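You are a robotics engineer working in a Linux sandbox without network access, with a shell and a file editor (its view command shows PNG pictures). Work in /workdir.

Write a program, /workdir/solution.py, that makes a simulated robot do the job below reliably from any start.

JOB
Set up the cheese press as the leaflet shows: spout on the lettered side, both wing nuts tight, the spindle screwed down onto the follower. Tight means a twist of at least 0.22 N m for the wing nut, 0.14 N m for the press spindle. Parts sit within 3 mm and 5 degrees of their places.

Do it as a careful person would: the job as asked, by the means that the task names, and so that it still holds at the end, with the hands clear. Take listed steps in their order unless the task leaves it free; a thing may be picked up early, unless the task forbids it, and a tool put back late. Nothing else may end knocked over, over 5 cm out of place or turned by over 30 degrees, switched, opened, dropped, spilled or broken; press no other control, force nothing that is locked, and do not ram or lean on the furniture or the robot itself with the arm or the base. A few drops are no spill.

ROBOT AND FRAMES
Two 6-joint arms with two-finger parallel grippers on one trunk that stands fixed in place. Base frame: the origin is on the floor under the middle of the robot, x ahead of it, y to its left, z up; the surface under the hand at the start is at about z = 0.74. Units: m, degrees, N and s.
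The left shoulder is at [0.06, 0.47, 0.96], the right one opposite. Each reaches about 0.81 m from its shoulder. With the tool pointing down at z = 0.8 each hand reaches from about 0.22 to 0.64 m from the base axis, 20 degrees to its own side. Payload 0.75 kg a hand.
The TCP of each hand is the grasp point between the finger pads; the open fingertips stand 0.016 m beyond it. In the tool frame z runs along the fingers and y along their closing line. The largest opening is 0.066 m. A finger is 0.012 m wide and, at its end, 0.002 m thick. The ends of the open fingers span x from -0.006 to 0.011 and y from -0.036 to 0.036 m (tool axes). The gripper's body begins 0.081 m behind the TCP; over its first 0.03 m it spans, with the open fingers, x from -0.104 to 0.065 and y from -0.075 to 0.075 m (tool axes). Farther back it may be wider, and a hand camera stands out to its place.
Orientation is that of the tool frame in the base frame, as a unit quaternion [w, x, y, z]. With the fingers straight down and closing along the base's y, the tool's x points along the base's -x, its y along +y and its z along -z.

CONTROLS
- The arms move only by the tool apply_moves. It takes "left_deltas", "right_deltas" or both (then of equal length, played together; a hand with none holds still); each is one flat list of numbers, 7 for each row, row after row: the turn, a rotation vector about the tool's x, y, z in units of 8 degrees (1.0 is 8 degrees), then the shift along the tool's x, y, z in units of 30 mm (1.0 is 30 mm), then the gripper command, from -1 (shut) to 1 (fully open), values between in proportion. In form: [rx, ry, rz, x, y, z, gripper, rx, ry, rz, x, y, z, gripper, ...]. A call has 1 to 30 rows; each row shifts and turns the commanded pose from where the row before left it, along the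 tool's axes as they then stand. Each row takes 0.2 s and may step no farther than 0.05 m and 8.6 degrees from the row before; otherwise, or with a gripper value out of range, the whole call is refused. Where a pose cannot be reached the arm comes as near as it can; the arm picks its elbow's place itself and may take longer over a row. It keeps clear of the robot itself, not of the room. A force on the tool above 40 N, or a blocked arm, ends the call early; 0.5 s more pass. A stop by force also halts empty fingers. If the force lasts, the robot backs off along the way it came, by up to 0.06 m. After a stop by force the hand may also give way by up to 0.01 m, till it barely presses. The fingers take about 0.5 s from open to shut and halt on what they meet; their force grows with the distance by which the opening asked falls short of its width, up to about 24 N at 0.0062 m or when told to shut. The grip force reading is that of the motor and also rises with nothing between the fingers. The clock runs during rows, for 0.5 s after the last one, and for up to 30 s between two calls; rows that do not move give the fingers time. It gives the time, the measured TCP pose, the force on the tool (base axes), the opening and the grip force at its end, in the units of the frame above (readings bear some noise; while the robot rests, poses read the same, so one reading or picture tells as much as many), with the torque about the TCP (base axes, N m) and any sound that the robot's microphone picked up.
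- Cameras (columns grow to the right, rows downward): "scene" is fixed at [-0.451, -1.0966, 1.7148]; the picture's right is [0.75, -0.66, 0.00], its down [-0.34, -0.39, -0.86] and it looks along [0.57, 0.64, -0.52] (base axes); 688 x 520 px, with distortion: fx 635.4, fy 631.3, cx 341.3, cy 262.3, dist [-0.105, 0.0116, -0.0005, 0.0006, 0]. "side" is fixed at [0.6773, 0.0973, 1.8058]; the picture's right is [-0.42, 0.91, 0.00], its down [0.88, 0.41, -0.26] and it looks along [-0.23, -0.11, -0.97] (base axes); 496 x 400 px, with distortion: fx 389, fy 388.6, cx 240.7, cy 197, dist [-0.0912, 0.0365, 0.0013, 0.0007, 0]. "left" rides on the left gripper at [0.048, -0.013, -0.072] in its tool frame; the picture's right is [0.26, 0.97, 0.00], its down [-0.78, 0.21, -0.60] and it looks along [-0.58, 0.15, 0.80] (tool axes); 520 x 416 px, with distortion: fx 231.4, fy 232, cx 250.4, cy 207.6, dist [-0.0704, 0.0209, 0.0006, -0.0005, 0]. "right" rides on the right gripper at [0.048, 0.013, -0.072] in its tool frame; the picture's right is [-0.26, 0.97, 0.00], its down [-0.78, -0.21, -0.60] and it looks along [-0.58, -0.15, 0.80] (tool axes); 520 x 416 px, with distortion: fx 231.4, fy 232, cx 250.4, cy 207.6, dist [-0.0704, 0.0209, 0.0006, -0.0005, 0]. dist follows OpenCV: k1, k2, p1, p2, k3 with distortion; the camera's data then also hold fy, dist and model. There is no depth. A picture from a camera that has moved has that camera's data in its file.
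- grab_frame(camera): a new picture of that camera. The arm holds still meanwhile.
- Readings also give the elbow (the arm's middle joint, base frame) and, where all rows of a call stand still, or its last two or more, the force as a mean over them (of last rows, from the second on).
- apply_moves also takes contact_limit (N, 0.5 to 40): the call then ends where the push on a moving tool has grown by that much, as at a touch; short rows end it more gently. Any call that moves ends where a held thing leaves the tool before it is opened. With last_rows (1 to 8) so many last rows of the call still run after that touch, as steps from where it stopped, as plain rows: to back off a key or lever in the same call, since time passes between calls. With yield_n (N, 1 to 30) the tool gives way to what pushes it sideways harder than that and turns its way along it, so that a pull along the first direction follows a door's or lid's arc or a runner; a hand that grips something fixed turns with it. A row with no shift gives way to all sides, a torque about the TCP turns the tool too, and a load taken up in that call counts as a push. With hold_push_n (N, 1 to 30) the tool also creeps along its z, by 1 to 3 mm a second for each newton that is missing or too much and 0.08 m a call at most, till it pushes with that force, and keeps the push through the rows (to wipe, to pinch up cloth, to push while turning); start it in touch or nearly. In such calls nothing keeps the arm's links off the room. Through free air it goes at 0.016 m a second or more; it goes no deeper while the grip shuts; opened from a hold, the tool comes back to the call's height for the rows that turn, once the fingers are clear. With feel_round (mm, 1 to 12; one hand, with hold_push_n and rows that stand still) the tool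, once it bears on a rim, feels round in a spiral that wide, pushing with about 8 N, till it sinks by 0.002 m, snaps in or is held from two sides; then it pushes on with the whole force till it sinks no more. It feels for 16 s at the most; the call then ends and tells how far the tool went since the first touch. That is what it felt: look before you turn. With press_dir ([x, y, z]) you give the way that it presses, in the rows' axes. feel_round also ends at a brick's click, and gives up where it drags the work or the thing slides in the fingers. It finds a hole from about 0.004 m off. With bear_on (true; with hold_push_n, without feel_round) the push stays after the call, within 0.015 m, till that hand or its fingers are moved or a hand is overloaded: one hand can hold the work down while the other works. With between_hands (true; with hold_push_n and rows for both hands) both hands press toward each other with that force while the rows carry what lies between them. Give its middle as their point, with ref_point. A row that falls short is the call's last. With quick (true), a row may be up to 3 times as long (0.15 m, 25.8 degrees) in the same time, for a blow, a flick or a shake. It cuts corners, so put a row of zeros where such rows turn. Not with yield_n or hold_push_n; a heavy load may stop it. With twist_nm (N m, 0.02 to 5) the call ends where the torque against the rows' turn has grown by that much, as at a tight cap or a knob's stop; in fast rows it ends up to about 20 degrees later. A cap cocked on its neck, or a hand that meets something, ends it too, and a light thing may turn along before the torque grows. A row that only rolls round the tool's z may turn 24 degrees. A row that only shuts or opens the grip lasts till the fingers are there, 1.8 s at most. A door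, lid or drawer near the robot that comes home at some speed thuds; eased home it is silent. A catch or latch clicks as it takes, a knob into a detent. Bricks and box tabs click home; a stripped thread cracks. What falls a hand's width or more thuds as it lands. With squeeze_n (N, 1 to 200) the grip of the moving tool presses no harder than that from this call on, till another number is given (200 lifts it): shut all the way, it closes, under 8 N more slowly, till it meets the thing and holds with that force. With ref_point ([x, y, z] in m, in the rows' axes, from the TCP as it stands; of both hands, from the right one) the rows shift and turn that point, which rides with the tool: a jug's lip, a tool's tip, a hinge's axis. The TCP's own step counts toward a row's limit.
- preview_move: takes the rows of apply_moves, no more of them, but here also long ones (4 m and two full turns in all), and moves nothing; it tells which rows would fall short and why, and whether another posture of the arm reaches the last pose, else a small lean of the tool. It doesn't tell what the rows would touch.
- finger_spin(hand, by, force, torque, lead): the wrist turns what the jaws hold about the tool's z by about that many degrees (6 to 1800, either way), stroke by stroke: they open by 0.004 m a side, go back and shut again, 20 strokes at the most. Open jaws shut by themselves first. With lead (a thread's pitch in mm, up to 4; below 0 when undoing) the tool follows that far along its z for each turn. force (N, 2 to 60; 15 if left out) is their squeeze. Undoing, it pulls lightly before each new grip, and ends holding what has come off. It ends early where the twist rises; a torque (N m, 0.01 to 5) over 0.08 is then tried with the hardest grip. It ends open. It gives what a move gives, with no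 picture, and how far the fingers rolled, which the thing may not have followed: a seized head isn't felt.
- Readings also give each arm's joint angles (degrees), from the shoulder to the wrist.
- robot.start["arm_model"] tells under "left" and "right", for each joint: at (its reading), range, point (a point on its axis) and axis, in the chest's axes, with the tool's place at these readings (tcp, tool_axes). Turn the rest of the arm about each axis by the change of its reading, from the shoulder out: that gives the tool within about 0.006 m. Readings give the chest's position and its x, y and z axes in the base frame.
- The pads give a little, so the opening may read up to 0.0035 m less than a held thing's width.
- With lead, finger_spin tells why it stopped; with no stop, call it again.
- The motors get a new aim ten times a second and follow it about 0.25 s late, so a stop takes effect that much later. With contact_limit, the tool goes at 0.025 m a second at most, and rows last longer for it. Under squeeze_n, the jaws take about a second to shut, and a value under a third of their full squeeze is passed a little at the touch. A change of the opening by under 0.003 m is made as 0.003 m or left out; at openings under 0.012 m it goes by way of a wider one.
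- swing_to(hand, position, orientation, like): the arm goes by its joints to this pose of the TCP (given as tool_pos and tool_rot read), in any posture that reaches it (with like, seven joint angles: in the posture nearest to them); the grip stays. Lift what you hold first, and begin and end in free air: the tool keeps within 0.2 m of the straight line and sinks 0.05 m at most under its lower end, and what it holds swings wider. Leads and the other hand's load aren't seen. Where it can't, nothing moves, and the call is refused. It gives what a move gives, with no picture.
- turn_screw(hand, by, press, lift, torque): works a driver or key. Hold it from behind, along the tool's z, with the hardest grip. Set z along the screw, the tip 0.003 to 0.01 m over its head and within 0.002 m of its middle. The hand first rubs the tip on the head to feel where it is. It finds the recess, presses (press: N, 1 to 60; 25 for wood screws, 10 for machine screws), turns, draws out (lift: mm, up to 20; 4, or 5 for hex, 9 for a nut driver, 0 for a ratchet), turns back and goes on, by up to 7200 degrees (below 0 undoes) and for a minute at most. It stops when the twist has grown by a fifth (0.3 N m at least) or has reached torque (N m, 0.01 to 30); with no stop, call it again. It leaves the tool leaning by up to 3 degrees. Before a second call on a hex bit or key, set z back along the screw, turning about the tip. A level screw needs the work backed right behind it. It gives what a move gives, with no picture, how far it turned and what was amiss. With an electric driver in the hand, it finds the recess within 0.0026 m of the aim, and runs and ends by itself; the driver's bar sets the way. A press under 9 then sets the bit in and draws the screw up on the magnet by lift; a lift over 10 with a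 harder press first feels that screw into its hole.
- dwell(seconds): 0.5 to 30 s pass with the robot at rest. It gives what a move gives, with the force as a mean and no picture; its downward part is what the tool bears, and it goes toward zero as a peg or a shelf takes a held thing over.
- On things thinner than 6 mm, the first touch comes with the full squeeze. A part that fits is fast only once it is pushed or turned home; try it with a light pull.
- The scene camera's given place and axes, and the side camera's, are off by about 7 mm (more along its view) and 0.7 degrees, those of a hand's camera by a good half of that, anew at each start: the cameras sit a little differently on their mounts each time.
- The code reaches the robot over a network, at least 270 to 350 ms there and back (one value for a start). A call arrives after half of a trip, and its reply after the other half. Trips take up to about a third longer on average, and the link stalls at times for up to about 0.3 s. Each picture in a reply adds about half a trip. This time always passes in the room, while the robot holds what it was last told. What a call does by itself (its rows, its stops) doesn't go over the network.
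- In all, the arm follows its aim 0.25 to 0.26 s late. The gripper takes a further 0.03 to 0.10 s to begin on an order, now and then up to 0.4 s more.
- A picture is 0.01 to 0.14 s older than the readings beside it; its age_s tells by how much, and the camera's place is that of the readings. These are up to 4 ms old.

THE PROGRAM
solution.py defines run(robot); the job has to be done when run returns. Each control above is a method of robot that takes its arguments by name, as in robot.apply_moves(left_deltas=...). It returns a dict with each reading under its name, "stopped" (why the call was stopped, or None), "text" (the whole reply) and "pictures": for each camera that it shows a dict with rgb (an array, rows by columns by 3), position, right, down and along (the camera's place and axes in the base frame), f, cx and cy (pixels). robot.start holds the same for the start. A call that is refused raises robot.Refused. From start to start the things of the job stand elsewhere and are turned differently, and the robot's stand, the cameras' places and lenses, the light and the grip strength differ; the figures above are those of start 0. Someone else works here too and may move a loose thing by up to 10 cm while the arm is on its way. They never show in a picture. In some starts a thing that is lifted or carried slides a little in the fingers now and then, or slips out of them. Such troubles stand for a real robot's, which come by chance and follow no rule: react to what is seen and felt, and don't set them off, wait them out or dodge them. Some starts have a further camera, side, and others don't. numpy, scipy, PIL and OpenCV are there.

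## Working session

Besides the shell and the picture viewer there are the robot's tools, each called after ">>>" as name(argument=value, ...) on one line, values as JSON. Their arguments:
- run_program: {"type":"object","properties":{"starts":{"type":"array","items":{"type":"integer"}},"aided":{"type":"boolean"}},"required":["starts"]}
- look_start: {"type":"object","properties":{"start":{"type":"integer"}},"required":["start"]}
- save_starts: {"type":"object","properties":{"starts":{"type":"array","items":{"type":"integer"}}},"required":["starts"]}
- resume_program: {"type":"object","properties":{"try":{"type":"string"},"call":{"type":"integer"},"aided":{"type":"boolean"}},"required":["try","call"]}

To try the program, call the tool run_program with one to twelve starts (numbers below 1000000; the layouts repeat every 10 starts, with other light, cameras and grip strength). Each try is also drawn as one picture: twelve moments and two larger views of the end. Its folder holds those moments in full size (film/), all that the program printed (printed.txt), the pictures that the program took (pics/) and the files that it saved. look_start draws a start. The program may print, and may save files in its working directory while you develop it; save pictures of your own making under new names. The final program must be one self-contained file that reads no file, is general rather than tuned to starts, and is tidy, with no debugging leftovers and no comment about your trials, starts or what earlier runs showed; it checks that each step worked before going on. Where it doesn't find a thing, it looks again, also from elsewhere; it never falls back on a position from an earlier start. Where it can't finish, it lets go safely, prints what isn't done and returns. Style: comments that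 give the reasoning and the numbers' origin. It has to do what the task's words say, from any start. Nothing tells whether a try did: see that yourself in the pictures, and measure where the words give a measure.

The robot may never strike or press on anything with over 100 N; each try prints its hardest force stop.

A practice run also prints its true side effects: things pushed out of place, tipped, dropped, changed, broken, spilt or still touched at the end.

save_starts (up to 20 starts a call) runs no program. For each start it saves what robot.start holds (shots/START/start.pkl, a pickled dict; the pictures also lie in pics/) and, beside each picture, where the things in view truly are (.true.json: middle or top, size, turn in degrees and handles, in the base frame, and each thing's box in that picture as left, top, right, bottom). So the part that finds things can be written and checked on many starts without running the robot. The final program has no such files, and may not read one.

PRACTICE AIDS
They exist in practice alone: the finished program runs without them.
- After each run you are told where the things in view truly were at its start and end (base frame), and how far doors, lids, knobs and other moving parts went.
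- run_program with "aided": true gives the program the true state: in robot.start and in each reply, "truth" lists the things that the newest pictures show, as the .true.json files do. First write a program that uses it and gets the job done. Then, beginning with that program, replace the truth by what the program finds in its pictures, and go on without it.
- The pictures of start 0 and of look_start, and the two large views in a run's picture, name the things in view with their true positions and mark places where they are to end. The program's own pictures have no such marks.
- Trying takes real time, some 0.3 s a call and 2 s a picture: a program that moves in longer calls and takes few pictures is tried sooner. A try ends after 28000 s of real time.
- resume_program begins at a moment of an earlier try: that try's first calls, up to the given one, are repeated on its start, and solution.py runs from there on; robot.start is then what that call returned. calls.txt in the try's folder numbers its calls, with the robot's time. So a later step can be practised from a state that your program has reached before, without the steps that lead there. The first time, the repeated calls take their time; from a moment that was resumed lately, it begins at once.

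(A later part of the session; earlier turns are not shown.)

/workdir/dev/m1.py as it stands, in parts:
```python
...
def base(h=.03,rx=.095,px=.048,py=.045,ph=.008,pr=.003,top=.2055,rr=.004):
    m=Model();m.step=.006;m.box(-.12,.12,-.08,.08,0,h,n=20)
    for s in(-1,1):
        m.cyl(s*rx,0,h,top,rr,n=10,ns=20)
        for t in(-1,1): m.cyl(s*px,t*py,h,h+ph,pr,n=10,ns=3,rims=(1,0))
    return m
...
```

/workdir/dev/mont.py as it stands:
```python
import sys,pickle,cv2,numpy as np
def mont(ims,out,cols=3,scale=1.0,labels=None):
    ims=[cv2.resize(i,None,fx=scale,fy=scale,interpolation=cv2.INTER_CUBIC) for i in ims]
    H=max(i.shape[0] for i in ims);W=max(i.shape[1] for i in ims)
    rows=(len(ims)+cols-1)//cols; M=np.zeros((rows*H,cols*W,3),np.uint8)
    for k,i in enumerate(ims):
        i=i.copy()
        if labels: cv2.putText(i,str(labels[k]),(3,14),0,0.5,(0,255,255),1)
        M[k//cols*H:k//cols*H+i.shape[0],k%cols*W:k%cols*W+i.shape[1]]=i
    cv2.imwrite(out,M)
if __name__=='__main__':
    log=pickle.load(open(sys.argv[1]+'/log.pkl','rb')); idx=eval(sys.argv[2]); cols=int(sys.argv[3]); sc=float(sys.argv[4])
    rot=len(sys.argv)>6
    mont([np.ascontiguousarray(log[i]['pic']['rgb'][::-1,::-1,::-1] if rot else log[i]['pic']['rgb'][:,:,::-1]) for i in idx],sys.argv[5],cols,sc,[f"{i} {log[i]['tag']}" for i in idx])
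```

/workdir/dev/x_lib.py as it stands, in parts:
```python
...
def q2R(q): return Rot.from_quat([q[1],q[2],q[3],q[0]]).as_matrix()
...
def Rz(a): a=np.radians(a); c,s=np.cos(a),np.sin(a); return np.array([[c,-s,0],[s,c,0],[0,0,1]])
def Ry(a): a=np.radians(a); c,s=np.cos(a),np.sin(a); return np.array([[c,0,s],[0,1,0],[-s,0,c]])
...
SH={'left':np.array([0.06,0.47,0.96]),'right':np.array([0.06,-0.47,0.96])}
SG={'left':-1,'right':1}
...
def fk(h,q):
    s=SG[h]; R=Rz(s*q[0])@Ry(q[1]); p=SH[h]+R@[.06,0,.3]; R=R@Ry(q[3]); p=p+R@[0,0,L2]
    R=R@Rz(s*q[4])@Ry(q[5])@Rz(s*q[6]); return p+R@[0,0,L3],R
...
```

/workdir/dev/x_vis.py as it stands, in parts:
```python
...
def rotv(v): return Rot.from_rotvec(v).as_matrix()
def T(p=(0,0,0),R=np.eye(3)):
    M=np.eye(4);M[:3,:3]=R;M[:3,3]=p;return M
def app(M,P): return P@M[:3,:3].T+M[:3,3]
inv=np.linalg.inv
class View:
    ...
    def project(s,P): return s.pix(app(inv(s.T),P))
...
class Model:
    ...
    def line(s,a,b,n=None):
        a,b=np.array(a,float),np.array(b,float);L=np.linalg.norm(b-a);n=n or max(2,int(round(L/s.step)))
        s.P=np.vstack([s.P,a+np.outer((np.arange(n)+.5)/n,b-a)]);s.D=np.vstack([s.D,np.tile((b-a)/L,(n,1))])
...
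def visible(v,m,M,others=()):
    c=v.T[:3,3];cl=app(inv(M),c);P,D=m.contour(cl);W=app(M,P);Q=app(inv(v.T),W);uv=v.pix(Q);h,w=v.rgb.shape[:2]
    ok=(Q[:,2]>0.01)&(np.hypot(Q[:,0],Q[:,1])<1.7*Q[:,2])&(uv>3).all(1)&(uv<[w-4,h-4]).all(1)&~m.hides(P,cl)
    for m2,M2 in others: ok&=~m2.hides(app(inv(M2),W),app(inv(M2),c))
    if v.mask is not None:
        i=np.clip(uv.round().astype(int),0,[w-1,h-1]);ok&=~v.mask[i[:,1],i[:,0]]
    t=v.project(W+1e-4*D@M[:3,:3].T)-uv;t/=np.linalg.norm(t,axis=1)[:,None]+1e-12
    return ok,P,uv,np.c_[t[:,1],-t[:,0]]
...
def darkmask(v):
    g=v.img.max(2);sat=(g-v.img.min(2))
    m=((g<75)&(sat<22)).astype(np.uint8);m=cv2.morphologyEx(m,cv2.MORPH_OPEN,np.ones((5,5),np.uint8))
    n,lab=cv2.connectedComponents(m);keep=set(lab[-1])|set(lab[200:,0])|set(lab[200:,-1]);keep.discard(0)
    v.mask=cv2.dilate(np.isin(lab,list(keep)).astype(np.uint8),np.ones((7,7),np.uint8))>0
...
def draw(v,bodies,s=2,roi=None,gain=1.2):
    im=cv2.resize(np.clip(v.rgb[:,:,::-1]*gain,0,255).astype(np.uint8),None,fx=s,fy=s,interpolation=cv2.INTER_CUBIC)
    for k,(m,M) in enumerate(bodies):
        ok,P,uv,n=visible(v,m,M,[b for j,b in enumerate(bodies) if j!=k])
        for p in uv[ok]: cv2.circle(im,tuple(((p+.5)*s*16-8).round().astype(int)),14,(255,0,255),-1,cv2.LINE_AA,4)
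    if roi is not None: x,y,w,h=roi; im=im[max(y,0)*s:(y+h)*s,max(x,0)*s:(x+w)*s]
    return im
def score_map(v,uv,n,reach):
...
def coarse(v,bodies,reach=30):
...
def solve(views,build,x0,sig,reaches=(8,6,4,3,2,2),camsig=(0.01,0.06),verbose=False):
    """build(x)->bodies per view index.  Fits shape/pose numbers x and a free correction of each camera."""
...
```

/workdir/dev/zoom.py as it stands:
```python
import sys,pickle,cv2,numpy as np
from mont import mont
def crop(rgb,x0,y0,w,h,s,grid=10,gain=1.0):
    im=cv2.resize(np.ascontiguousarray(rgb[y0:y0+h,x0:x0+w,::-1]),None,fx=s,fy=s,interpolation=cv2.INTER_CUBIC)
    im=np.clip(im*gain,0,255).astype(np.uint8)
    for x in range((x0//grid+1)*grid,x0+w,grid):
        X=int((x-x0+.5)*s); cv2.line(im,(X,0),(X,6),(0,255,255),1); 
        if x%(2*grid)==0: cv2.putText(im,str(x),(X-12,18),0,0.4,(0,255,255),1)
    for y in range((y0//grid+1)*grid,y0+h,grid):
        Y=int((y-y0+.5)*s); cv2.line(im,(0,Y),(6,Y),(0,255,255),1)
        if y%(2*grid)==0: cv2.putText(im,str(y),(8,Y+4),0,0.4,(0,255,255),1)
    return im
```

>>> run_program(starts=[0,16], aided=true)

```text
start 0: the program ran to its end; ended at 203 s after 160 calls; force stops 0; side effects: none; picture: runs/005_start0/film.png
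truly, at the start (base frame, m): cheese press base middle [0.55, 0.002, 0.843], turned -94.0 degrees; whey tray middle [0.504, 0.221, 0.75], turned -88.0 degrees; cheese mold middle [0.46, 0.389, 0.782], turned 69.0 degrees; wooden follower middle [0.604, 0.375, 0.762], turned -88.0 degrees; crossbar middle [0.355, 0.015, 0.75], turned 49.0 degrees; pillar tube middle [0.585, -0.22, 0.812], turned -90.0 degrees; press washer middle [0.473, -0.22, 0.762], turned -90.0 degrees; pillar tube middle [0.585, -0.29, 0.812], turned -90.0 degrees; press washer middle [0.473, -0.29, 0.762], turned -90.0 degrees; wing nut middle [0.663, -0.318, 0.749], turned -20.0 degrees; wing nut middle [0.4, -0.378, 0.749], turned 153.0 degrees; press spindle middle [0.639, -0.195, 0.772], turned -64.0 degrees; press parts board middle [0.53, -0.3, 0.762], turned -90.0 degrees; cheese press leaflet middle [0.82, -0.087, 0.873], turned -91.0 degrees
truly, at the end (base frame, m): cheese press base middle [0.55, 0.002, 0.843], turned -94.0 degrees; whey tray middle [0.504, 0.221, 0.75], turned -88.0 degrees; cheese mold middle [0.46, 0.389, 0.782], turned 69.0 degrees; wooden follower middle [0.604, 0.375, 0.762], turned -88.0 degrees; crossbar middle [0.355, 0.015, 0.75], turned 49.0 degrees; pillar tube middle [0.585, -0.22, 0.812], turned -90.0 degrees; press washer middle [0.473, -0.22, 0.762], turned -90.0 degrees; pillar tube middle [0.585, -0.29, 0.812], turned -90.0 degrees; press washer middle [0.473, -0.29, 0.762], turned -90.0 degrees; wing nut middle [0.663, -0.318, 0.749], turned -20.0 degrees; wing nut middle [0.4, -0.378, 0.749], turned 153.0 degrees; press spindle middle [0.639, -0.195, 0.772], turned -64.0 degrees; press parts board middle [0.53, -0.3, 0.762], turned -90.0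 degrees
  0.6  0.7] left 172.3 p [0.4072 0.0114 0.9868] F [6.8, -9.9, 1.2] T [0.14, 0.02, 0.01] gap 0.0659 0.1 q [56.8, 31.3, 0.0, 61.5, -12.3, 67.6, 81.8] None
PIC 65 left cal
swing err [-0.3767  1.7486 -9.3222] [-0.2  1.2  0.4] left 174.5 p [0.4257 0.0146 0.9965] F [-6.9, 10.9, -3.3] T [-0.11, -0.01, -0.06] gap 0.0659 0.1 q [57.8, 42.6, 0.0, 39.5, -19.6, 87.0, 25.9] None
PIC 66 left cal
swing err [ -2.5384  -1.561  -17.8606] [-0.7 -1.7  0.9] left 177.8 p [0.4746 0.0089 1.032 ] F [-0.7, 1.0, -1.0] T [0.03, 0.11, 0.04] gap 0.0659 0.1 q [55.6, 42.6, 0.0, 36.3, -24.7, 78.4, 169.3] None
PIC 67 left cal
swing err [  1.0858  -0.1607 -19.9956] [ 0.7  2.  -1.3] left 182.0 p [0.5156 0.1732 1.0004] F [10.8, -3.7, 1.1] T [0.09, -0.01, -0.02] gap 0.0659 0.0 q [22.2, 29.2, 0.0, 65.5, 32.0, 75.5, -41.3] None
PIC 68 left cal
swing err [-1.9711 -0.2819 -6.1288] [ 0.3 -1.  -0. ] left 186.1 p [0.5671 0.1989 1.0021] F [-1.4, 1.5, 2.3] T [0.11, 0.12, -0.18] gap 0.0659 0.1 q [17.0, 29.8, 0.0, 67.2, 37.9, 65.2, 164.7] None
PIC 69 left cal
swing err [-2.3 -0.4 -4.9] [-0.1  1.1 -0.5] left 189.7 p [0.3277 0.4496 0.8551] F [5.4, -0.6, -1.7] T [-0.03, 0.14, 0.07] gap 0.0659 0.0 q [4.3, -0.9, 0.0, 134.4, 0.1, 47.7, 4.7] None
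grip left 190.7 p [0.3275 0.4498 0.8549] F [5.8, -0.6, -2.0] T [-0.04, 0.18, 0.05] gap 0.0659 0.0 q [4.3, -1.0, 0.0, 134.5, 0.0, 47.7, 4.7] None
PIC 70 left gap
grip left 192.4 p [0.3273 0.4497 0.8549] F [3.0, 0.6, -1.0] T [-0.01, 0.04, -0.06] gap 0.0529 0.1 q [4.3, -1.0, 0.0, 134.5, 0.1, 47.6, 3.9] None
PIC 71 left gap
grip left 194.2 p [0.327  0.4496 0.8547] F [3.5, -0.8, -1.1] T [0.01, 0.01, -0.02] gap 0.0399 0.0 q [4.2, -1.0, 0.0, 134.5, 0.3, 47.6, 3.8] None
PIC 72 left gap
grip left 195.9 p [0.3272 0.4499 0.8546] F [4.9, 0.1, -1.0] T [-0.03, 0.18, 0.0] gap 0.026 0.1 q [4.2, -1.0, 0.0, 134.6, 0.1, 47.4, 3.9] None
PIC 73 left gap
grip left 197.6 p [0.3262 0.4499 0.8548] F [1.4, 0.0, -2.5] T [-0.07, -0.16, 0.03] gap 0.013 0.0 q [4.2, -1.1, 0.0, 134.6, 0.1, 47.7, 3.9] None
PIC 74 left gap
grip left 199.3 p [0.3268 0.4504 0.8545] F [3.6, -0.8, -1.0] T [-0.03, 0.17, 0.08] gap 0.0 18.6 q [4.2, -1.1, 0.0, 134.6, 0.0, 47.5, 4.0] None
PIC 75 left gap
grip left 201.2 p [0.3267 0.4499 0.8545] F [3.1, -0.6, -0.4] T [0.05, 0.0, -0.03] gap 0.0659 0.0 q [4.2, -1.1, 0.0, 134.6, 0.2, 47.5, 3.8] None
swing err [-0.6  0.2 -8.3] [-0.1  1.4 -0.2] left 203.0 p [0.2994 0.4502 1.0417] F [1.0, -0.3, -3.7] T [-0.06, -0.14, 0.05] gap 0.0659 0.1 q [4.7, -21.4, 0.0, 115.1, 0.1, 87.7, 4.8] None

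start 16: the program ran to its end; ended at 206 s after 160 calls; force stops 0; side effects: none; picture: runs/005_start16/film.png
truly, at the start (base frame, m): cheese press base middle [0.547, 0.009, 0.843], turned -90.0 degrees; whey tray middle [0.5, 0.284, 0.75], turned -93.0 degrees; cheese mold middle [0.458, 0.433, 0.782], turned 146.0 degrees; wooden follower middle [0.743, 0.368, 0.762], turned -85.0 degrees; crossbar middle [0.379, 0.051, 0.75], turned -106.0 degrees; pillar tube middle [0.524, -0.21, 0.812], turned -94.0 degrees; press washer middle [0.412, -0.203, 0.762], turned -94.0 degrees; pillar tube middle [0.52, -0.279, 0.812], turned -94.0 degrees; press washer middle [0.408, -0.272, 0.762], turned -94.0 degrees; wing nut middle [0.356, -0.416, 0.749], turned 89.0 degrees; wing nut middle [0.621, -0.389, 0.749], turned 61.0 degrees; press spindle middle [0.316, -0.319, 0.754], turned 147.0 degrees; press parts board middle [0.464, -0.286, 0.762], turned -94.0 degrees
truly, at the end (base frame, m): cheese press base middle [0.547, 0.009, 0.843], turned -90.0 degrees; whey tray middle [0.5, 0.284, 0.75], turned -93.0 degrees; cheese mold middle [0.458, 0.433, 0.782], turned 146.0 degrees; wooden follower middle [0.743, 0.368, 0.762], turned -85.0 degrees; crossbar middle [0.379, 0.051, 0.75], turned -106.0 degrees; pillar tube middle [0.524, -0.21, 0.812], turned -94.0 degrees; press washer middle [0.412, -0.203, 0.762], turned -94.0 degrees; pillar tube middle [0.52, -0.279, 0.812], turned -94.0 degrees; press washer middle [0.408, -0.272, 0.762], turned -94.0 degrees; wing nut middle [0.356, -0.416, 0.749], turned 89.0 degrees; wing nut middle [0.621, -0.389, 0.749], turned 61.0 degrees; press spindle middle [0.316, -0.319, 0.754],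 turned 147.0 degrees; press parts board middle [0.464, -0.286, 0.762], turned -94.0 degrees
[-0.9 -2.   1.1] left 172.7 p [0.473  0.0144 1.0246] F [10.0, -13.8, 3.3] T [0.06, 0.14, 0.08] gap 0.066 0.0 q [55.3, 40.1, 0.0, 42.2, -24.7, 75.4, 170.2] None
PIC 65 left cal
swing err [  1.1858   0.0393 -19.3956] [ 0.8  1.7 -1.3] left 177.0 p [0.5127 0.1804 1.001 ] F [11.5, -4.7, 1.7] T [0.09, 0.0, -0.02] gap 0.066 0.1 q [21.5, 27.9, 0.0, 67.8, 32.5, 74.9, -42.5] None
PIC 66 left cal
swing err [-0.6711  0.0181 -5.0288] [ 0.1 -0.6  0.4] left 181.1 p [0.5654 0.2062 1.0032] F [0.2, 0.1, 3.0] T [0.08, 0.12, -0.11] gap 0.066 0.1 q [16.2, 28.7, 0.0, 69.0, 38.5, 64.8, 163.2] None
PIC 67 left cal
swing err [  1.4667  -0.2022 -15.5608] [ 1.2  1.4 -0.6] left 185.3 p [0.4426 0.1545 0.9974] F [9.3, -5.8, 0.5] T [-0.02, 0.16, -0.02] gap 0.066 0.1 q [34.1, 13.7, 0.0, 87.7, 16.0, 58.4, -48.4] None
PIC 68 left cal
swing err [ -0.7096   0.9893 -10.6042] [-1.4 -0.1 -0. ] left 188.7 p [ 0.4008 -0.0122  1.0413] F [-5.9, 8.9, -4.8] T [-0.19, -0.01, -0.01] gap 0.066 0.1 q [56.4, 35.5, 0.0, 43.6, -5.0, 79.4, 97.9] None
PIC 69 left cal
swing err [-1.3  0.4 -4.7] [-0.1  1.1  0. ] left 192.0 p [0.3287 0.4504 0.8553] F [6.2, 0.0, -1.9] T [0.07, 0.12, -0.01] gap 0.066 0.1 q [4.2, -0.8, 0.0, 134.2, -0.1, 47.8, 4.3] None
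grip left 193.0 p [0.3285 0.4503 0.8553] F [6.5, -0.7, -1.6] T [0.07, 0.1, -0.04] gap 0.066 0.0 q [4.2, -0.9, 0.0, 134.2, -0.1, 47.8, 4.3] None
PIC 70 left gap
grip left 194.8 p [0.3282 0.4504 0.8553] F [4.9, 0.3, -2.8] T [0.01, -0.05, -0.01] gap 0.053 0.1 q [4.2, -0.9, 0.0, 134.3, -0.1, 47.8, 4.3] None
PIC 71 left gap
grip left 196.5 p [0.3277 0.4504 0.8552] F [3.9, -0.1, -2.1] T [0.02, -0.04, -0.04] gap 0.04 0.0 q [4.2, -0.9, 0.0, 134.3, 0.0, 47.8, 4.3] None
PIC 72 left gap
grip left 198.2 p [0.3275 0.4504 0.8553] F [2.6, 0.0, -2.3] T [0.02, -0.11, 0.0] gap 0.026 0.1 q [4.2, -1.0, 0.0, 134.4, 0.0, 47.8, 4.3] None
PIC 73 left gap
grip left 199.9 p [0.3275 0.4504 0.8553] F [1.8, 0.7, -2.3] T [-0.01, -0.07, 0.0] gap 0.013 0.1 q [4.2, -1.0, 0.0, 134.4, 0.0, 47.8, 4.3] None
PIC 74 left gap
grip left 201.6 p [0.3274 0.4504 0.8554] F [2.1, 0.6, -1.4] T [0.0, -0.07, -0.02] gap 0.0 25.9 q [4.2, -1.0, 0.0, 134.4, 0.0, 47.8, 4.3] None
PIC 75 left gap
grip left 203.5 p [0.3273 0.4504 0.8554] F [2.8, -0.8, -3.2] T [0.01, -0.06, 0.01] gap 0.0657 0.1 q [4.2, -1.0, 0.0, 134.4, 0.0, 47.8, 4.3] None
swing err [-1.8  0.9 -8.6] [-0.2  1.7  0. ] left 205.3 p [0.2982 0.4509 1.0414] F [0.3, 0.8, -3.1] T [0.02, -0.13, -0.05] gap 0.0657 0.0 q [4.6, -21.4, 0.0, 115.2, -0.1, 88.0, 4.6] None
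```

```bash
cd /workdir/dev; cat > m2.py <<'EOF'
from x_vis import *
from mont import mont
from m1 import base
from scipy.optimize import least_squares
import sys
out={}
for run,bp,yaw in [('005_start0',[.55,.002,.74],-94),('005_start16',[.547,.009,.74],-90)]:
  L=pickle.load(open(f'../runs/{run}/log.pkl','rb'))
  for h in ['right','left']:
    B=[(base(.03,.095,.0478,.0478,.008,.0037,.2055,.004),T(bp,Rz(yaw)))]
    LL=[l for l in L if l['cam']==h and l['tag']=='cal']; V=[View(l['pic']) for l in LL]
    D=np.eye(4)
    for it in range(2):
      res=[]
      for v in V:
        darkmask(v); v.T=v.T0@D; sc=coarse(v,B,35 if it==0 else 20)
        x,s,st=solve([v],lambda x:B,[0.],[1.],reaches=(8,6,4,3,2,2))
        E=inv(v.T0)@v.T; res.append(np.r_[E[:3,3]*1000,Rot.from_matrix(E[:3,:3]).as_rotvec(degrees=True),sc,st[0],s[1:4].max()*1000])
      res=np.array(res); g=res[:,8]>0.8; m=np.median(res[g],0); D=T(m[:3]/1000,rotv(np.radians(m[3:6])))
    print(run,h,g.sum(),m.round(2),res[g].std(0).round(2))
    out[run,h]=[(l['read'],v.T0,v.T,r) for l,v,r in zip(LL,V,res)]
pickle.dump(out,open('cal.pkl','wb'))
EOF
time python3 m2.py
```

```text
005_start0 right 32 [ -4.89  -4.95   3.4    0.63   0.96  -4.81   0.86 244.     0.92   0.22   1.29] [ 2.27  2.64  1.61  1.48  1.79  1.05  0.05 48.71  0.05  0.04  0.55]
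005_start0 left 31 [  6.37  -2.54  -3.91   2.67  -0.27  -0.09   0.86 266.     0.92   0.24   1.12] [ 3.21  3.54  4.84  1.86  1.49  1.09  0.06 37.32  0.03  0.04  0.35]
005_start16 right 32 [  3.07  -0.07   0.41  -0.83  -1.2   -0.32   0.88 262.     0.94   0.22   1.4 ] [ 2.87  2.84  2.78  1.3   0.83  0.69  0.05 40.39  0.04  0.04  0.5 ]
005_start16 left 32 [ -6.11  -3.62   2.    -0.45   0.6    0.26   0.9  281.5    0.92   0.27   1.19] [ 2.26  2.52  2.39  0.67  0.96  0.64  0.03 30.64  0.03  0.05  0.36]
real	0m58.234s
user	0m55.263s
sys	0m2.169s
```

```bash
cd /workdir/dev; cat > m3.py <<'EOF'
from x_vis import *
from scipy.optimize import least_squares
out=pickle.load(open('cal.pkl','rb'))
J=[0,1,3,4,5,6]
def chain(h,q):
    s=SG[h]; R=Rz(s*q[0]); ax=[np.array([0,0,s]),R[:,1]]; pt=[SH[h],SH[h]]; R=R@Ry(q[1]); p=SH[h]+R@[.06,0,.3]; ax.append(R[:,1]);pt.append(p)
    R=R@Ry(q[3]); p=p+R@[0,0,L2]; ax.append(s*R[:,2]);pt.append(p); R=R@Rz(s*q[4]); ax.append(R[:,1]);pt.append(p); R=R@Ry(q[5]); ax.append(s*R[:,2]);pt.append(p); R=R@Rz(s*q[6])
    return np.array(ax),np.array(pt),p+R@[0,0,L3],R
def grav(h,q):
    ax,pt,p,R=chain(h,q)
    ms=[(0.8,(pt[1]+pt[2])/2+0.2*(pt[2]-pt[1]),1),(0.75,(pt[2]+pt[3])/2+.1*(pt[3]-pt[2]),2),(0.9,p+R@[-0.01,0,-0.115],5)]
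    return np.array([sum(np.cross(c-pt[j],[0,0,-9.81*m])@ax[j] for m,c,k in ms if k>=j) for j in range(6)])
for key,data in out.items():
    h=key[1]; data=[d for d in data if d[3][8]>0.85]; bp=np.array([.55,0,.78])
    Q=[np.array(d[0][h+'_joint angles']) for d in data]; G=[grav(h,q) for q in Q]
    FT=[]
    for d,q in zip(data,Q):
        ax,pt,p,R=chain(h,q); F=np.array(d[0][h+'_wrist_force']);M=np.array(d[0][h+'_ft_torque']); FT.append(np.array([(np.cross(p-pt[j],F)+M)@ax[j] for j in range(6)]))
    def res(x,mode):
        r=[]
        for d,q,g,ft in zip(data,Q,G,FT):
            dq=np.zeros(7);dq[J]=x[:6]
            if 'g' in mode: dq[J]+=x[15:21]*g
            if 's' in mode: dq[J]+=x[21:27]*np.tanh(g/0.05)
            if 'f' in mode: dq[J]+=x[27:33]*ft
            if 'l' in mode: dq[J]+=x[33:39]*(q[J]-np.array([40,30,60,0,60,0]))/60
            p0,R0=fk(h,q);p1,R1=fk(h,q+dq)
            C=T([x[12]/1e3,x[13]/1e3,0],Rz(x[14]*0))@T(p1,R1)@inv(T(p0,R0))@d[1]@T(x[6:9]/1000,rotv(np.radians(x[9:12])))
            C=T(bp)@T(R=Rz(x[14]))@T(-bp)@C
            r+=list((app(inv(C),bp)-app(inv(d[2]),bp))*1000/1.0)+list(Rot.from_matrix(C[:3,:3].T@d[2][:3,:3]).as_rotvec(degrees=True)/0.2)
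        return np.r_[r,x[:6]/4,x[6:9]/4,x[9:12]/0.5,x[12:15]/0.4,x[15:]/3]
    for mode in ['','g','s','gs','gsf','gsfl']:
        o=least_squares(res,np.zeros(39),args=(mode,)); r=o.fun[:6*len(data)].reshape(-1,6); x=o.x
        print(key,mode,'rms',(r.std(0)*[1,1,1,.2,.2,.2]).round(2))
        if mode in('','gsfl','gs'): print('   off',x[:6].round(2),'cam',x[6:12].round(2),x[12:15].round(1),*([] if not mode else ['\n   g',x[15:21].round(2),'s',x[21:27].round(2)]),*([] if len(mode)<3 else ['f',x[27:33].round(2),'l',x[33:].round(2)]))
    print(np.mean(G,0),np.std(G,0))
EOF
time python3 m3.py | sed 's/  */ /g'
```

```text
('005_start0', 'right') rms [0.53 0.76 1.16 0.34 0.28 0.17]
 off [ 0.58 0.72 -0.38 -2.36 1.42 -3.81] cam [-1.08 -1.6 0.67 -0.06 0.15 0.06] [ 0.4 0.4 -0.2]
('005_start0', 'right') g rms [0.54 0.71 1.21 0.32 0.27 0.15]
('005_start0', 'right') s rms [0.63 0.74 1.17 0.33 0.26 0.16]
('005_start0', 'right') gs rms [0.57 0.76 1.17 0.32 0.27 0.15]
 off [ 0.58 0.48 -0.14 -2.35 1.63 -3.81] cam [-1.06 -2.13 1.46 -0.09 0.14 0.06] [ 0.4 0.4 -0.2] 
 g [-0. -0.01 -0.06 0.2 0.67 -0.01] s [ 0. 0.27 -0.08 0.04 -0.21 0.11]
('005_start0', 'right') gsf rms [0.55 0.78 1.15 0.32 0.26 0.15]
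('005_start0', 'right') gsfl rms [0.59 0.83 0.94 0.32 0.25 0.15]
 off [ 0.56 0.49 0.4 -2.33 1.43 -3.85] cam [-1.13 -2.16 1.11 -0.11 0.14 0.04] [ 0.2 0.2 -0.2] 
 g [-0. 0.01 -0.34 0.75 0.46 -0. ] s [-0. 0.27 0.22 0.02 0.2 0.12] f [-0. -0.03 0.02 -0.26 -0.01 -1.37] l [-0.1 0.26 0.31 0.27 -0.15 0.02]
[ 0. 8.3147 4.144 -0.0329 0.2189 0.0041] [0. 1.1659 0.1093 0.242 0.0888 0.0282]
('005_start0', 'left') rms [0.67 0.82 0.89 0.25 0.25 0.11]
 off [-0.84 0.83 -0.66 0.45 2.63 -0.41] cam [ 0.2 0.02 -5.05 0.54 -0.03 -0.02] [ 1.2 -1.1 -0.4]
('005_start0', 'left') g rms [0.64 0.63 0.83 0.26 0.24 0.14]
('005_start0', 'left') s rms [0.67 0.82 0.89 0.25 0.24 0.13]
('005_start0', 'left') gs rms [0.65 0.63 0.83 0.26 0.24 0.14]
 off [-0.84 1.02 -0.73 0.45 2.69 -0.46] cam [ 0.32 0.13 -5.44 0.54 -0.04 -0.03] [ 1. -0.9 -0.4] 
 g [ 0. -0.07 0.06 -0.16 0. -0.79] s [-0. 0.57 -0.41 0.02 0.02 0.14]
('005_start0', 'left') gsf rms [0.63 0.63 0.78 0.26 0.24 0.13]
('005_start0', 'left') gsfl rms [0.63 0.59 0.79 0.25 0.21 0.15]
 off [-0.84 0.52 -0.88 0.45 2.99 -0.47] cam [ 0.24 -0. -5.56 0.53 -0.06 -0.03] [ 0.8 -0.7 -0.4] 
 g [ 0. 0.04 0.06 -0.19 0.24 -0.92] s [ 0. 0.29 -0.49 0.03 -0.24 0.27] f [-0.01 0.05 -0.04 -0.03 0.06 -2.6 ] l [-0.15 -0.12 0.25 -0.1 0.07 -0.11]
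[ 0. 8.5707 4.1502 -0.0037 0.2158 0.0022] [0. 0.7689 0.0954 0.2459 0.0771 0.0261]
('005_start16', 'right') rms [0.43 0.41 0.74 0.31 0.2 0.2 ]
 off [ 0.87 0.24 0.2 -1.84 -1.45 1.62] cam [ 0.18 2.83 -2.82 0.25 -0.45 -0.27] [-0.6 -0.6 0. ]
('005_start16', 'right') g rms [0.38 0.42 0.8 0.23 0.18 0.11]
('005_start16', 'right') s rms [0.62 0.57 0.78 0.25 0.17 0.13]
('005_start16', 'right') gs rms [0.38 0.44 0.79 0.23 0.18 0.11]
 off [ 0.89 -0.27 0.61 -1.85 -1.2 1.74] cam [ 0.13 1.41 -0.58 0.18 -0.42 -0.26] [-0.1 -0.1 0.1] 
 g [-0. 0.03 -0.13 0.82 0.59 -0.16] s [-0. -0.15 0.34 0.05 -0.16 0.08]
('005_start16', 'right') gsf rms [0.36 0.47 0.81 0.22 0.18 0.11]
('005_start16', 'right') gsfl rms [0.36 0.49 0.77 0.22 0.17 0.1 ]
 off [ 0.87 -0.18 0.43 -1.84 -1.2 1.71] cam [ 0.09 1.03 0.05 0.2 -0.42 -0.26] [-0.1 -0.1 0.1] 
 g [-0. 0. -0.06 0.42 0.2 0.6 ] s [ 0. -0.1 0.24 0.03 0.05 -0.04] f [ 0.01 0.01 -0.01 0.17 0.02 -0.29] l [ 0.17 0.15 -0.07 -0.34 -0.27 0.08]
[ 0. 8.1687 4.1594 -0.0428 0.2281 0.0056] [0. 1.1144 0.1109 0.2457 0.0927 0.028 ]
('005_start16', 'left') rms [0.47 0.49 0.59 0.23 0.17 0.17]
 off [ 0.47 0.25 -0.08 -0.97 -1.16 0.18] cam [-2.87 -3.21 -0.63 0.25 -0.11 -0.08] [-0.9 0.7 0.6]
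('005_start16', 'left') g rms [0.27 0.48 0.59 0.23 0.16 0.11]
('005_start16', 'left') s rms [0.45 0.43 0.62 0.23 0.15 0.12]
('005_start16', 'left') gs rms [0.3 0.44 0.61 0.23 0.16 0.1 ]
 off [ 0.48 -0.15 0.34 -0.97 -0.97 0.17] cam [-2.81 -4.36 1.02 0.17 -0.14 -0.09] [-0.4 0.3 0.6] 
 g [ 0. 0.02 -0.1 0.45 0.32 -0.01] s [ 0. -0.08 0.19 0.06 -0.13 0.07]
('005_start16', 'left') gsf rms [0.28 0.41 0.61 0.23 0.16 0.11]
('005_start16', 'left') gsfl rms [0.29 0.38 0.56 0.23 0.15 0.11]
 off [ 0.45 -0.37 0.36 -0.97 -0.65 0.14] cam [-2.75 -4.89 1.95 0.2 -0.14 -0.1 ] [-0.4 0.3 0.6] 
 g [ 0. 0.04 -0.1 0.17 -0.24 -0.01] s [-0. -0.21 0.2 0.04 -0.11 0.09] f [-0. 0. -0.02 -0. 0.04 0.34] l [ 0.22 -0.12 -0.12 -0.21 -0.44 0.01]
[0. 8.6626 4.1242 0.0043 0.1972 0.0012] [0. 0.6819 0.1135 0.2442 0.0792 0.0225]
real	0m39.891s
user	0m39.289s
sys	0m0.062s
```

```bash
cd /workdir/dev
python3 -c "
from zoom import *
L=pickle.load(open('../runs/005_start0/log.pkl','rb'))
L2=pickle.load(open('../runs/005_start16/log.pkl','rb'))
g=lambda im:(255*(im/255.)**0.6).astype(np.uint8)
ims=[crop(g(l['pic']['rgb']),0,96,520,320,1,20)[:, :] for l in []]
ims=[crop(g(l['pic']['rgb']),0,96,520,320,1.8,20) for l in [L2[32],L2[34],L2[37],L2[70]]]
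mont(ims,'../v/a.png',2)
ims=[]
for i,(x,y) in [(3,(130,360)),(1,(190,50)),(4,(160,10)),(5,(190,100))]:
  ims.append(crop(g(cv2.imread(f'../shots/{i}/pics/000_scene.png')[:,:,::-1]),x,min(y,320),200,200,3))
for i,(x,y) in [(3,(340,140)),(1,(310,60))]:
  ims.append(crop(g(cv2.imread(f'../shots/{i}/pics/000_side.png')[:,:,::-1]),x,y,150,150,4))
mont(ims,'../v/b.png',3)
"
```

```text
(no output)
```

View /workdir/v/a.png

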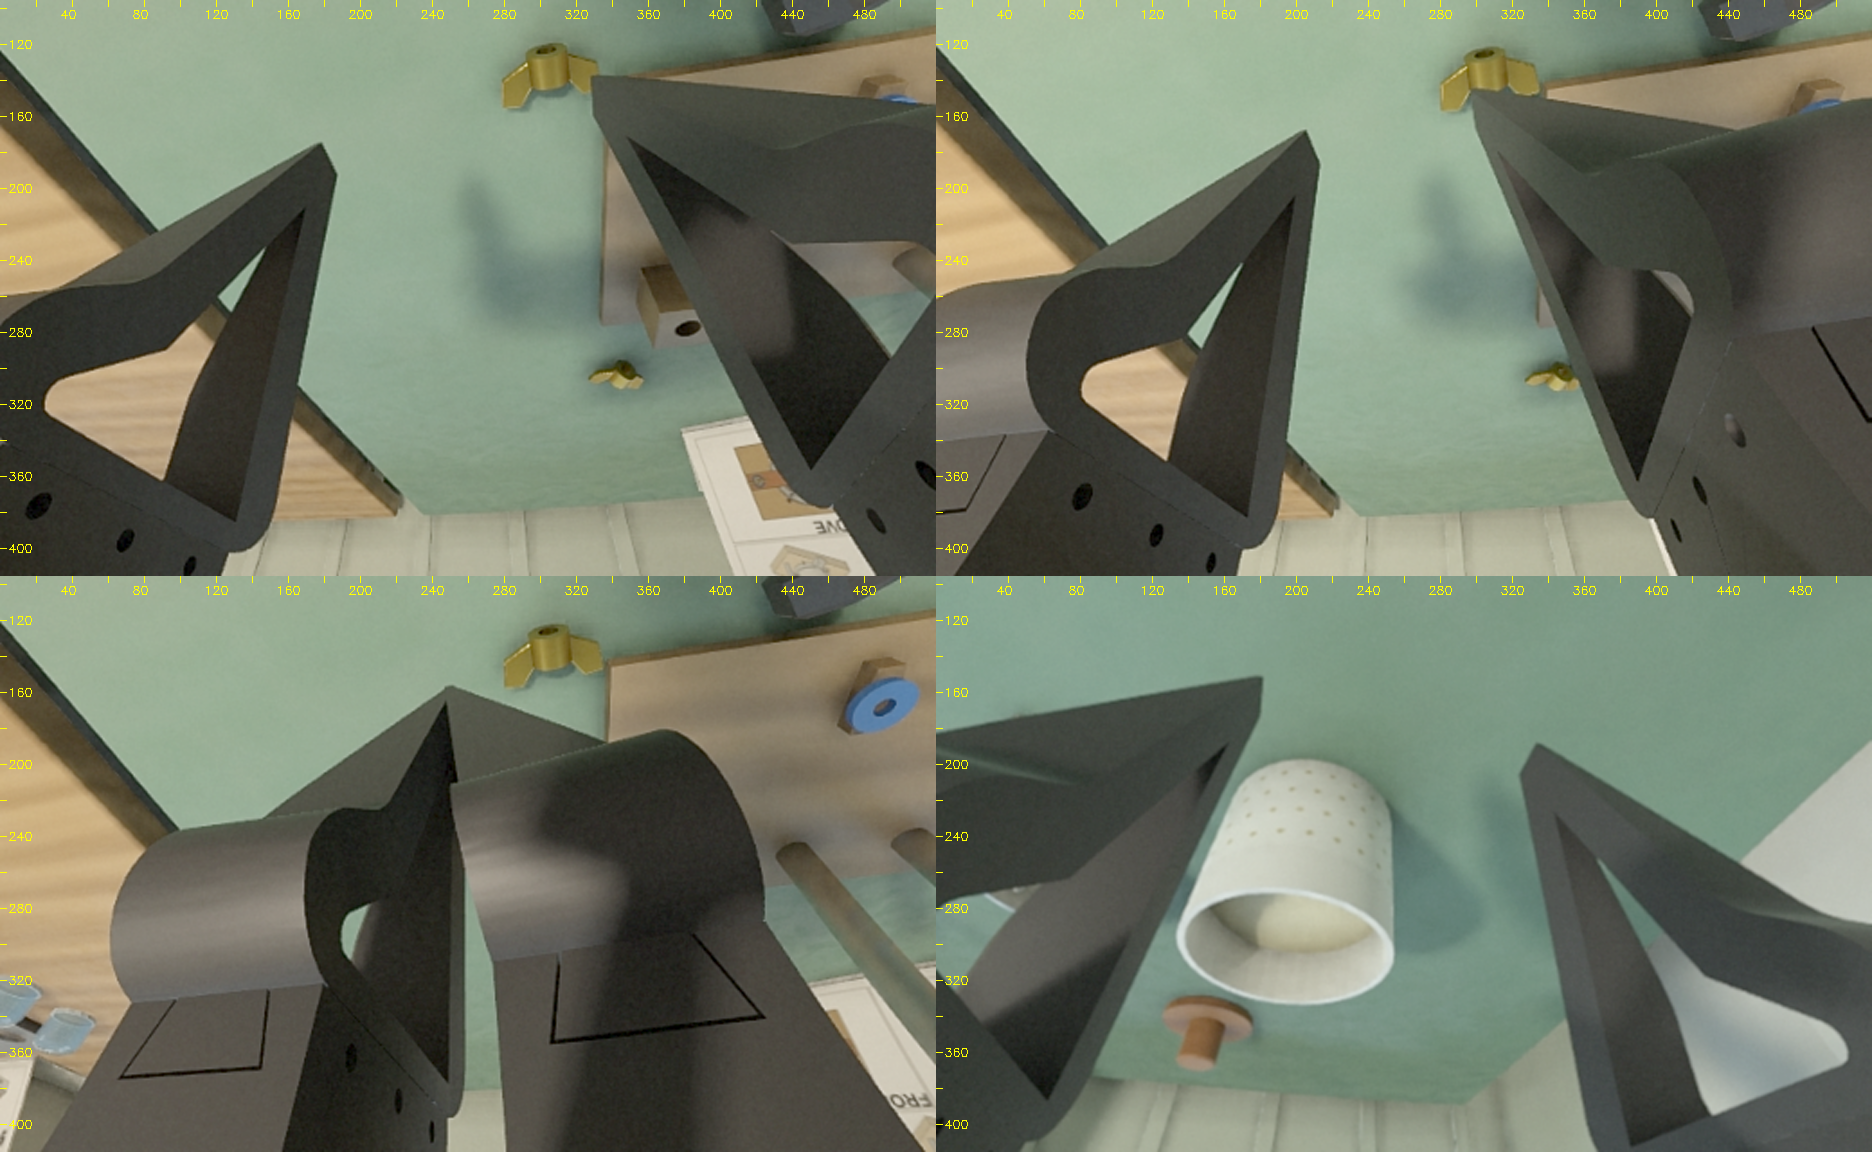

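View /workdir/v/b.png

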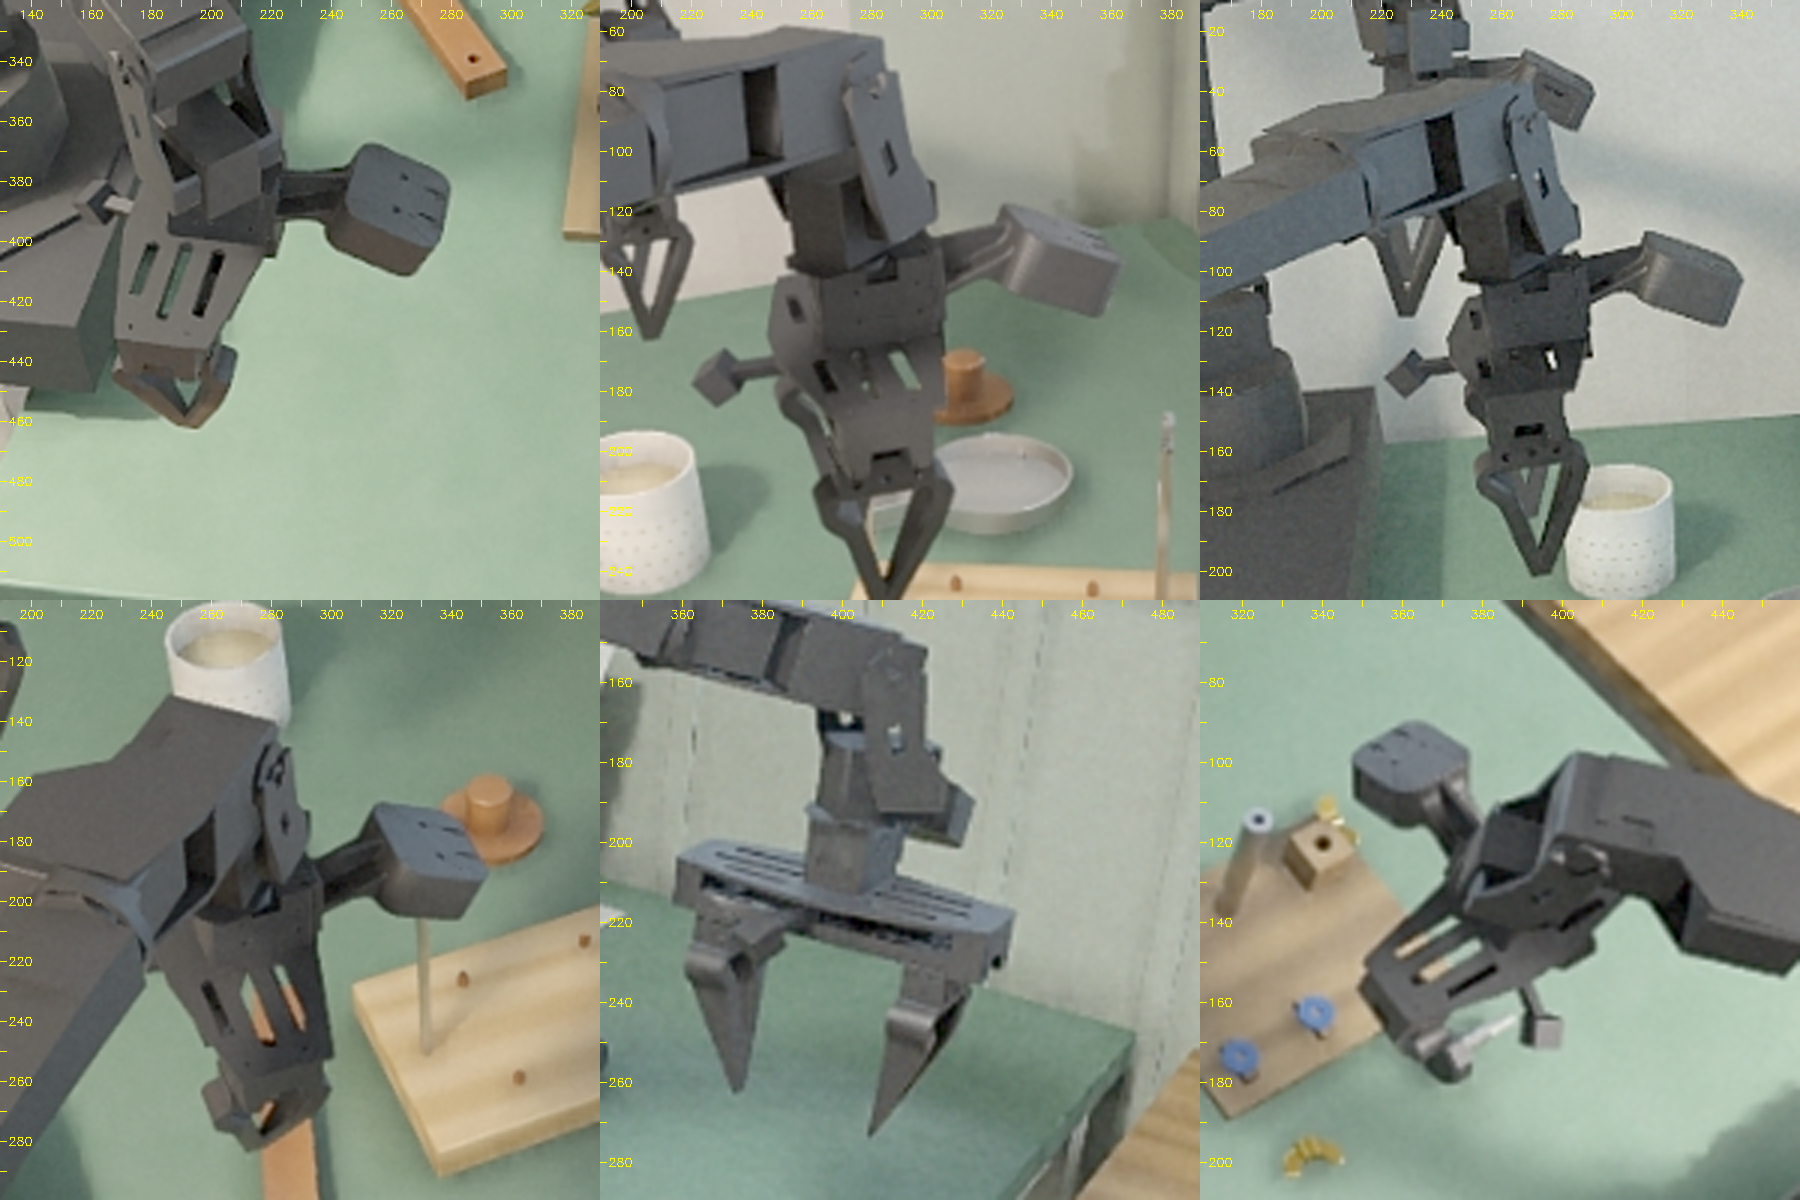

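```bash
cd /workdir/dev; cat > m4.py <<'EOF'
from x_vis import *
from mont import mont
V=[];G=[];TT=[];rel={'left':[],'right':[]}
def add(pic,read,h,nom=None):
    v=View(pic); Tt=T(read[h+'_tool_pos'],q2R(np.array(read[h+'_tool_rot'])))
    if nom is None: rel[h].append(inv(Tt)@v.T)
    V.append(v);G.append((h,read[h+'_finger_gap']))
for i in range(20):
    s=pickle.load(open(f'../shots/{i}/start.pkl','rb'))
    for h in ['left','right']: add(s['pictures'][h],s,h)
NOM={h:T(np.mean([r[:3,3] for r in rel[h]],0),Rot.from_matrix([r[:3,:3] for r in rel[h]]).mean().as_matrix()) for h in rel}
print(NOM['left'].round(5),NOM['right'].round(5),sep='\n')
for run in ['005_start0','005_start16']:
    for l in pickle.load(open(f'../runs/{run}/log.pkl','rb')):
        if l['tag']=='gap' and 0.02<l['read'][l['cam']+'_finger_gap']<0.06: add(l['pic'],l['read'],l['cam'],1)
for v,(h,g) in zip(V,G): v.T=NOM[h].copy(); v.T0=v.T.copy()
def fing(x,g):
    m=Model()
    for s in(-1,1):
        A,B,C,D=[np.array([p[0],s*(g/2+p[1]),p[2]]) for p in (x[0:3],x[3:6],[x[6],x[7],-.045],[x[8],x[9],-.02])]
        m.line(A,B,6);m.line(B,C,16);m.line(A,D,12)
    return m
x0=np.array([.005,.0015,.016,-.002,0,.016,-.022,.001,.012,.012])
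if 1:
    v=V[1];print(v.project(fing(x0,.066).P[[0,5,6,21,22,33,34,39,40,55,56,67]]))
mont([draw(V[i],[(fing(x0,G[i][1]),np.eye(4))],1) for i in (0,1,2,3,41,42)],'../v/a.png',3)
for v,(h,g) in zip(V,G):
    ok,P,uv,n=visible(v,fing(x0,g),np.eye(4)); S=score_map(v,uv[ok],n[ok],22); y,x=np.unravel_index(S.argmax(),S.shape); v.T=v.T@T(-np.array([x-22,y-22,0])/231*.09); del v.maps
def build(x):
    c={}
    def f(i):
        g=G[i][1]
        if g not in c: c[g]=[(fing(x,g),np.eye(4))]
        return c[g]
    return f
x,s,st=solve(V,build,x0,[.005]*10,reaches=(14,14,10,10,8,6,4,3,2,2),camsig=(.0025,.005))
print(x*1000,s[:10]*1000,[a[1] for a in st])
d=np.array([v.T[:3,3]-v.T0[:3,3] for v in V])*1000; print(d[:40].mean(0),d[:40].std(0)); print(d[40:].round(1)); print([(inv(v.T0)@v.T)[:3,3].round(4) for v in V[40::3]])
mont([draw(V[i],[(fing(x,G[i][1]),np.eye(4))],2) for i in (0,1,2,3,41,42)],'../v/a.png',3,0.6)
EOF
time python3 m4.py | sed 's/  */ /g'
```

```text
[[ 0.2563 -0.7761 -0.5762 0.0487]
 [ 0.9666 0.2056 0.1529 -0.0126]
 [-0.0002 -0.5961 0.8029 -0.0722]
 [ 0. 0. 0. 1. ]]
[[-0.2561 -0.7761 -0.5763 0.0486]
 [ 0.9667 -0.2053 -0.153 0.0125]
 [ 0.0004 -0.5963 0.8028 -0.0723]
 [ 0. 0. 0. 1. ]]
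[[175.094 188.2578]
 [183.0248 198.0231]
 [183.3421 202.422 ]
 [165.1523 354.729 ]
 [172.2049 188.7081]
 [109.4787 233.308 ]
 [330.1746 151.4437]
 [328.0848 164.756 ]
 [329.2911 169.3962]
 [392.4535 327.4533]
 [332.4923 150.625 ]
 [402.7187 169.9068]]
[ 8.6601 -0.0965 16.5255 -1.3358 -0.3932 15.7702 -23.2539 5.6552 15.5123 17.2304] [0.4661 0.2179 0.7689 0.5033 0.2008 0.7348 0.6764 0.2576 0.4119 0.6474] [1.0, 0.99, 1.0, 0.59, 0.99, 1.0, 1.0, 1.0, 0.93, 1.0, 1.0, 0.97, 0.94, 1.0, 0.97, 0.37, 1.0, 0.51, 1.0, 0.78, 1.0, 0.99, 0.6, 0.78, 0.49, 0.6, 1.0, 1.0, 1.0, 1.0, 1.0, 0.74, 1.0, 1.0, 0.99, 0.37, 1.0, 0.9, 0.99, 1.0, 1.0, 1.0, 1.0, 1.0, 1.0, 1.0, 0.99, 0.91, 1.0, 1.0, 1.0, 1.0]
[-0.2667 0.3385 -0.4012] [3.4851 2.615 2.4535]
[[ 0.7 -0.8 3.6]
 [ 0.5 -0.9 4. ]
 [ 0.2 -1. 4.3]
 [ 3.2 -1.8 -1.2]
 [ 3. -1.7 -0.9]
 [ 2.6 -1.5 0.1]
 [-1.3 -1.2 -2.1]
 [-1.4 -1.2 -1.7]
 [-1.7 -1.4 -1. ]
 [ 1.4 -3. 2.7]
 [ 1.2 -2.9 3.2]
 [ 0.7 -2.7 4.1]]
[array([-0.0009, -0.0025, 0.0026]), array([-0.0009, -0.0021, -0.0031]), array([-0.0008, 0.0025, -0.0008]), array([-0.0025, -0.0033, 0.0009])]
real	0m8.668s
user	0m8.273s
sys	0m0.372s
```

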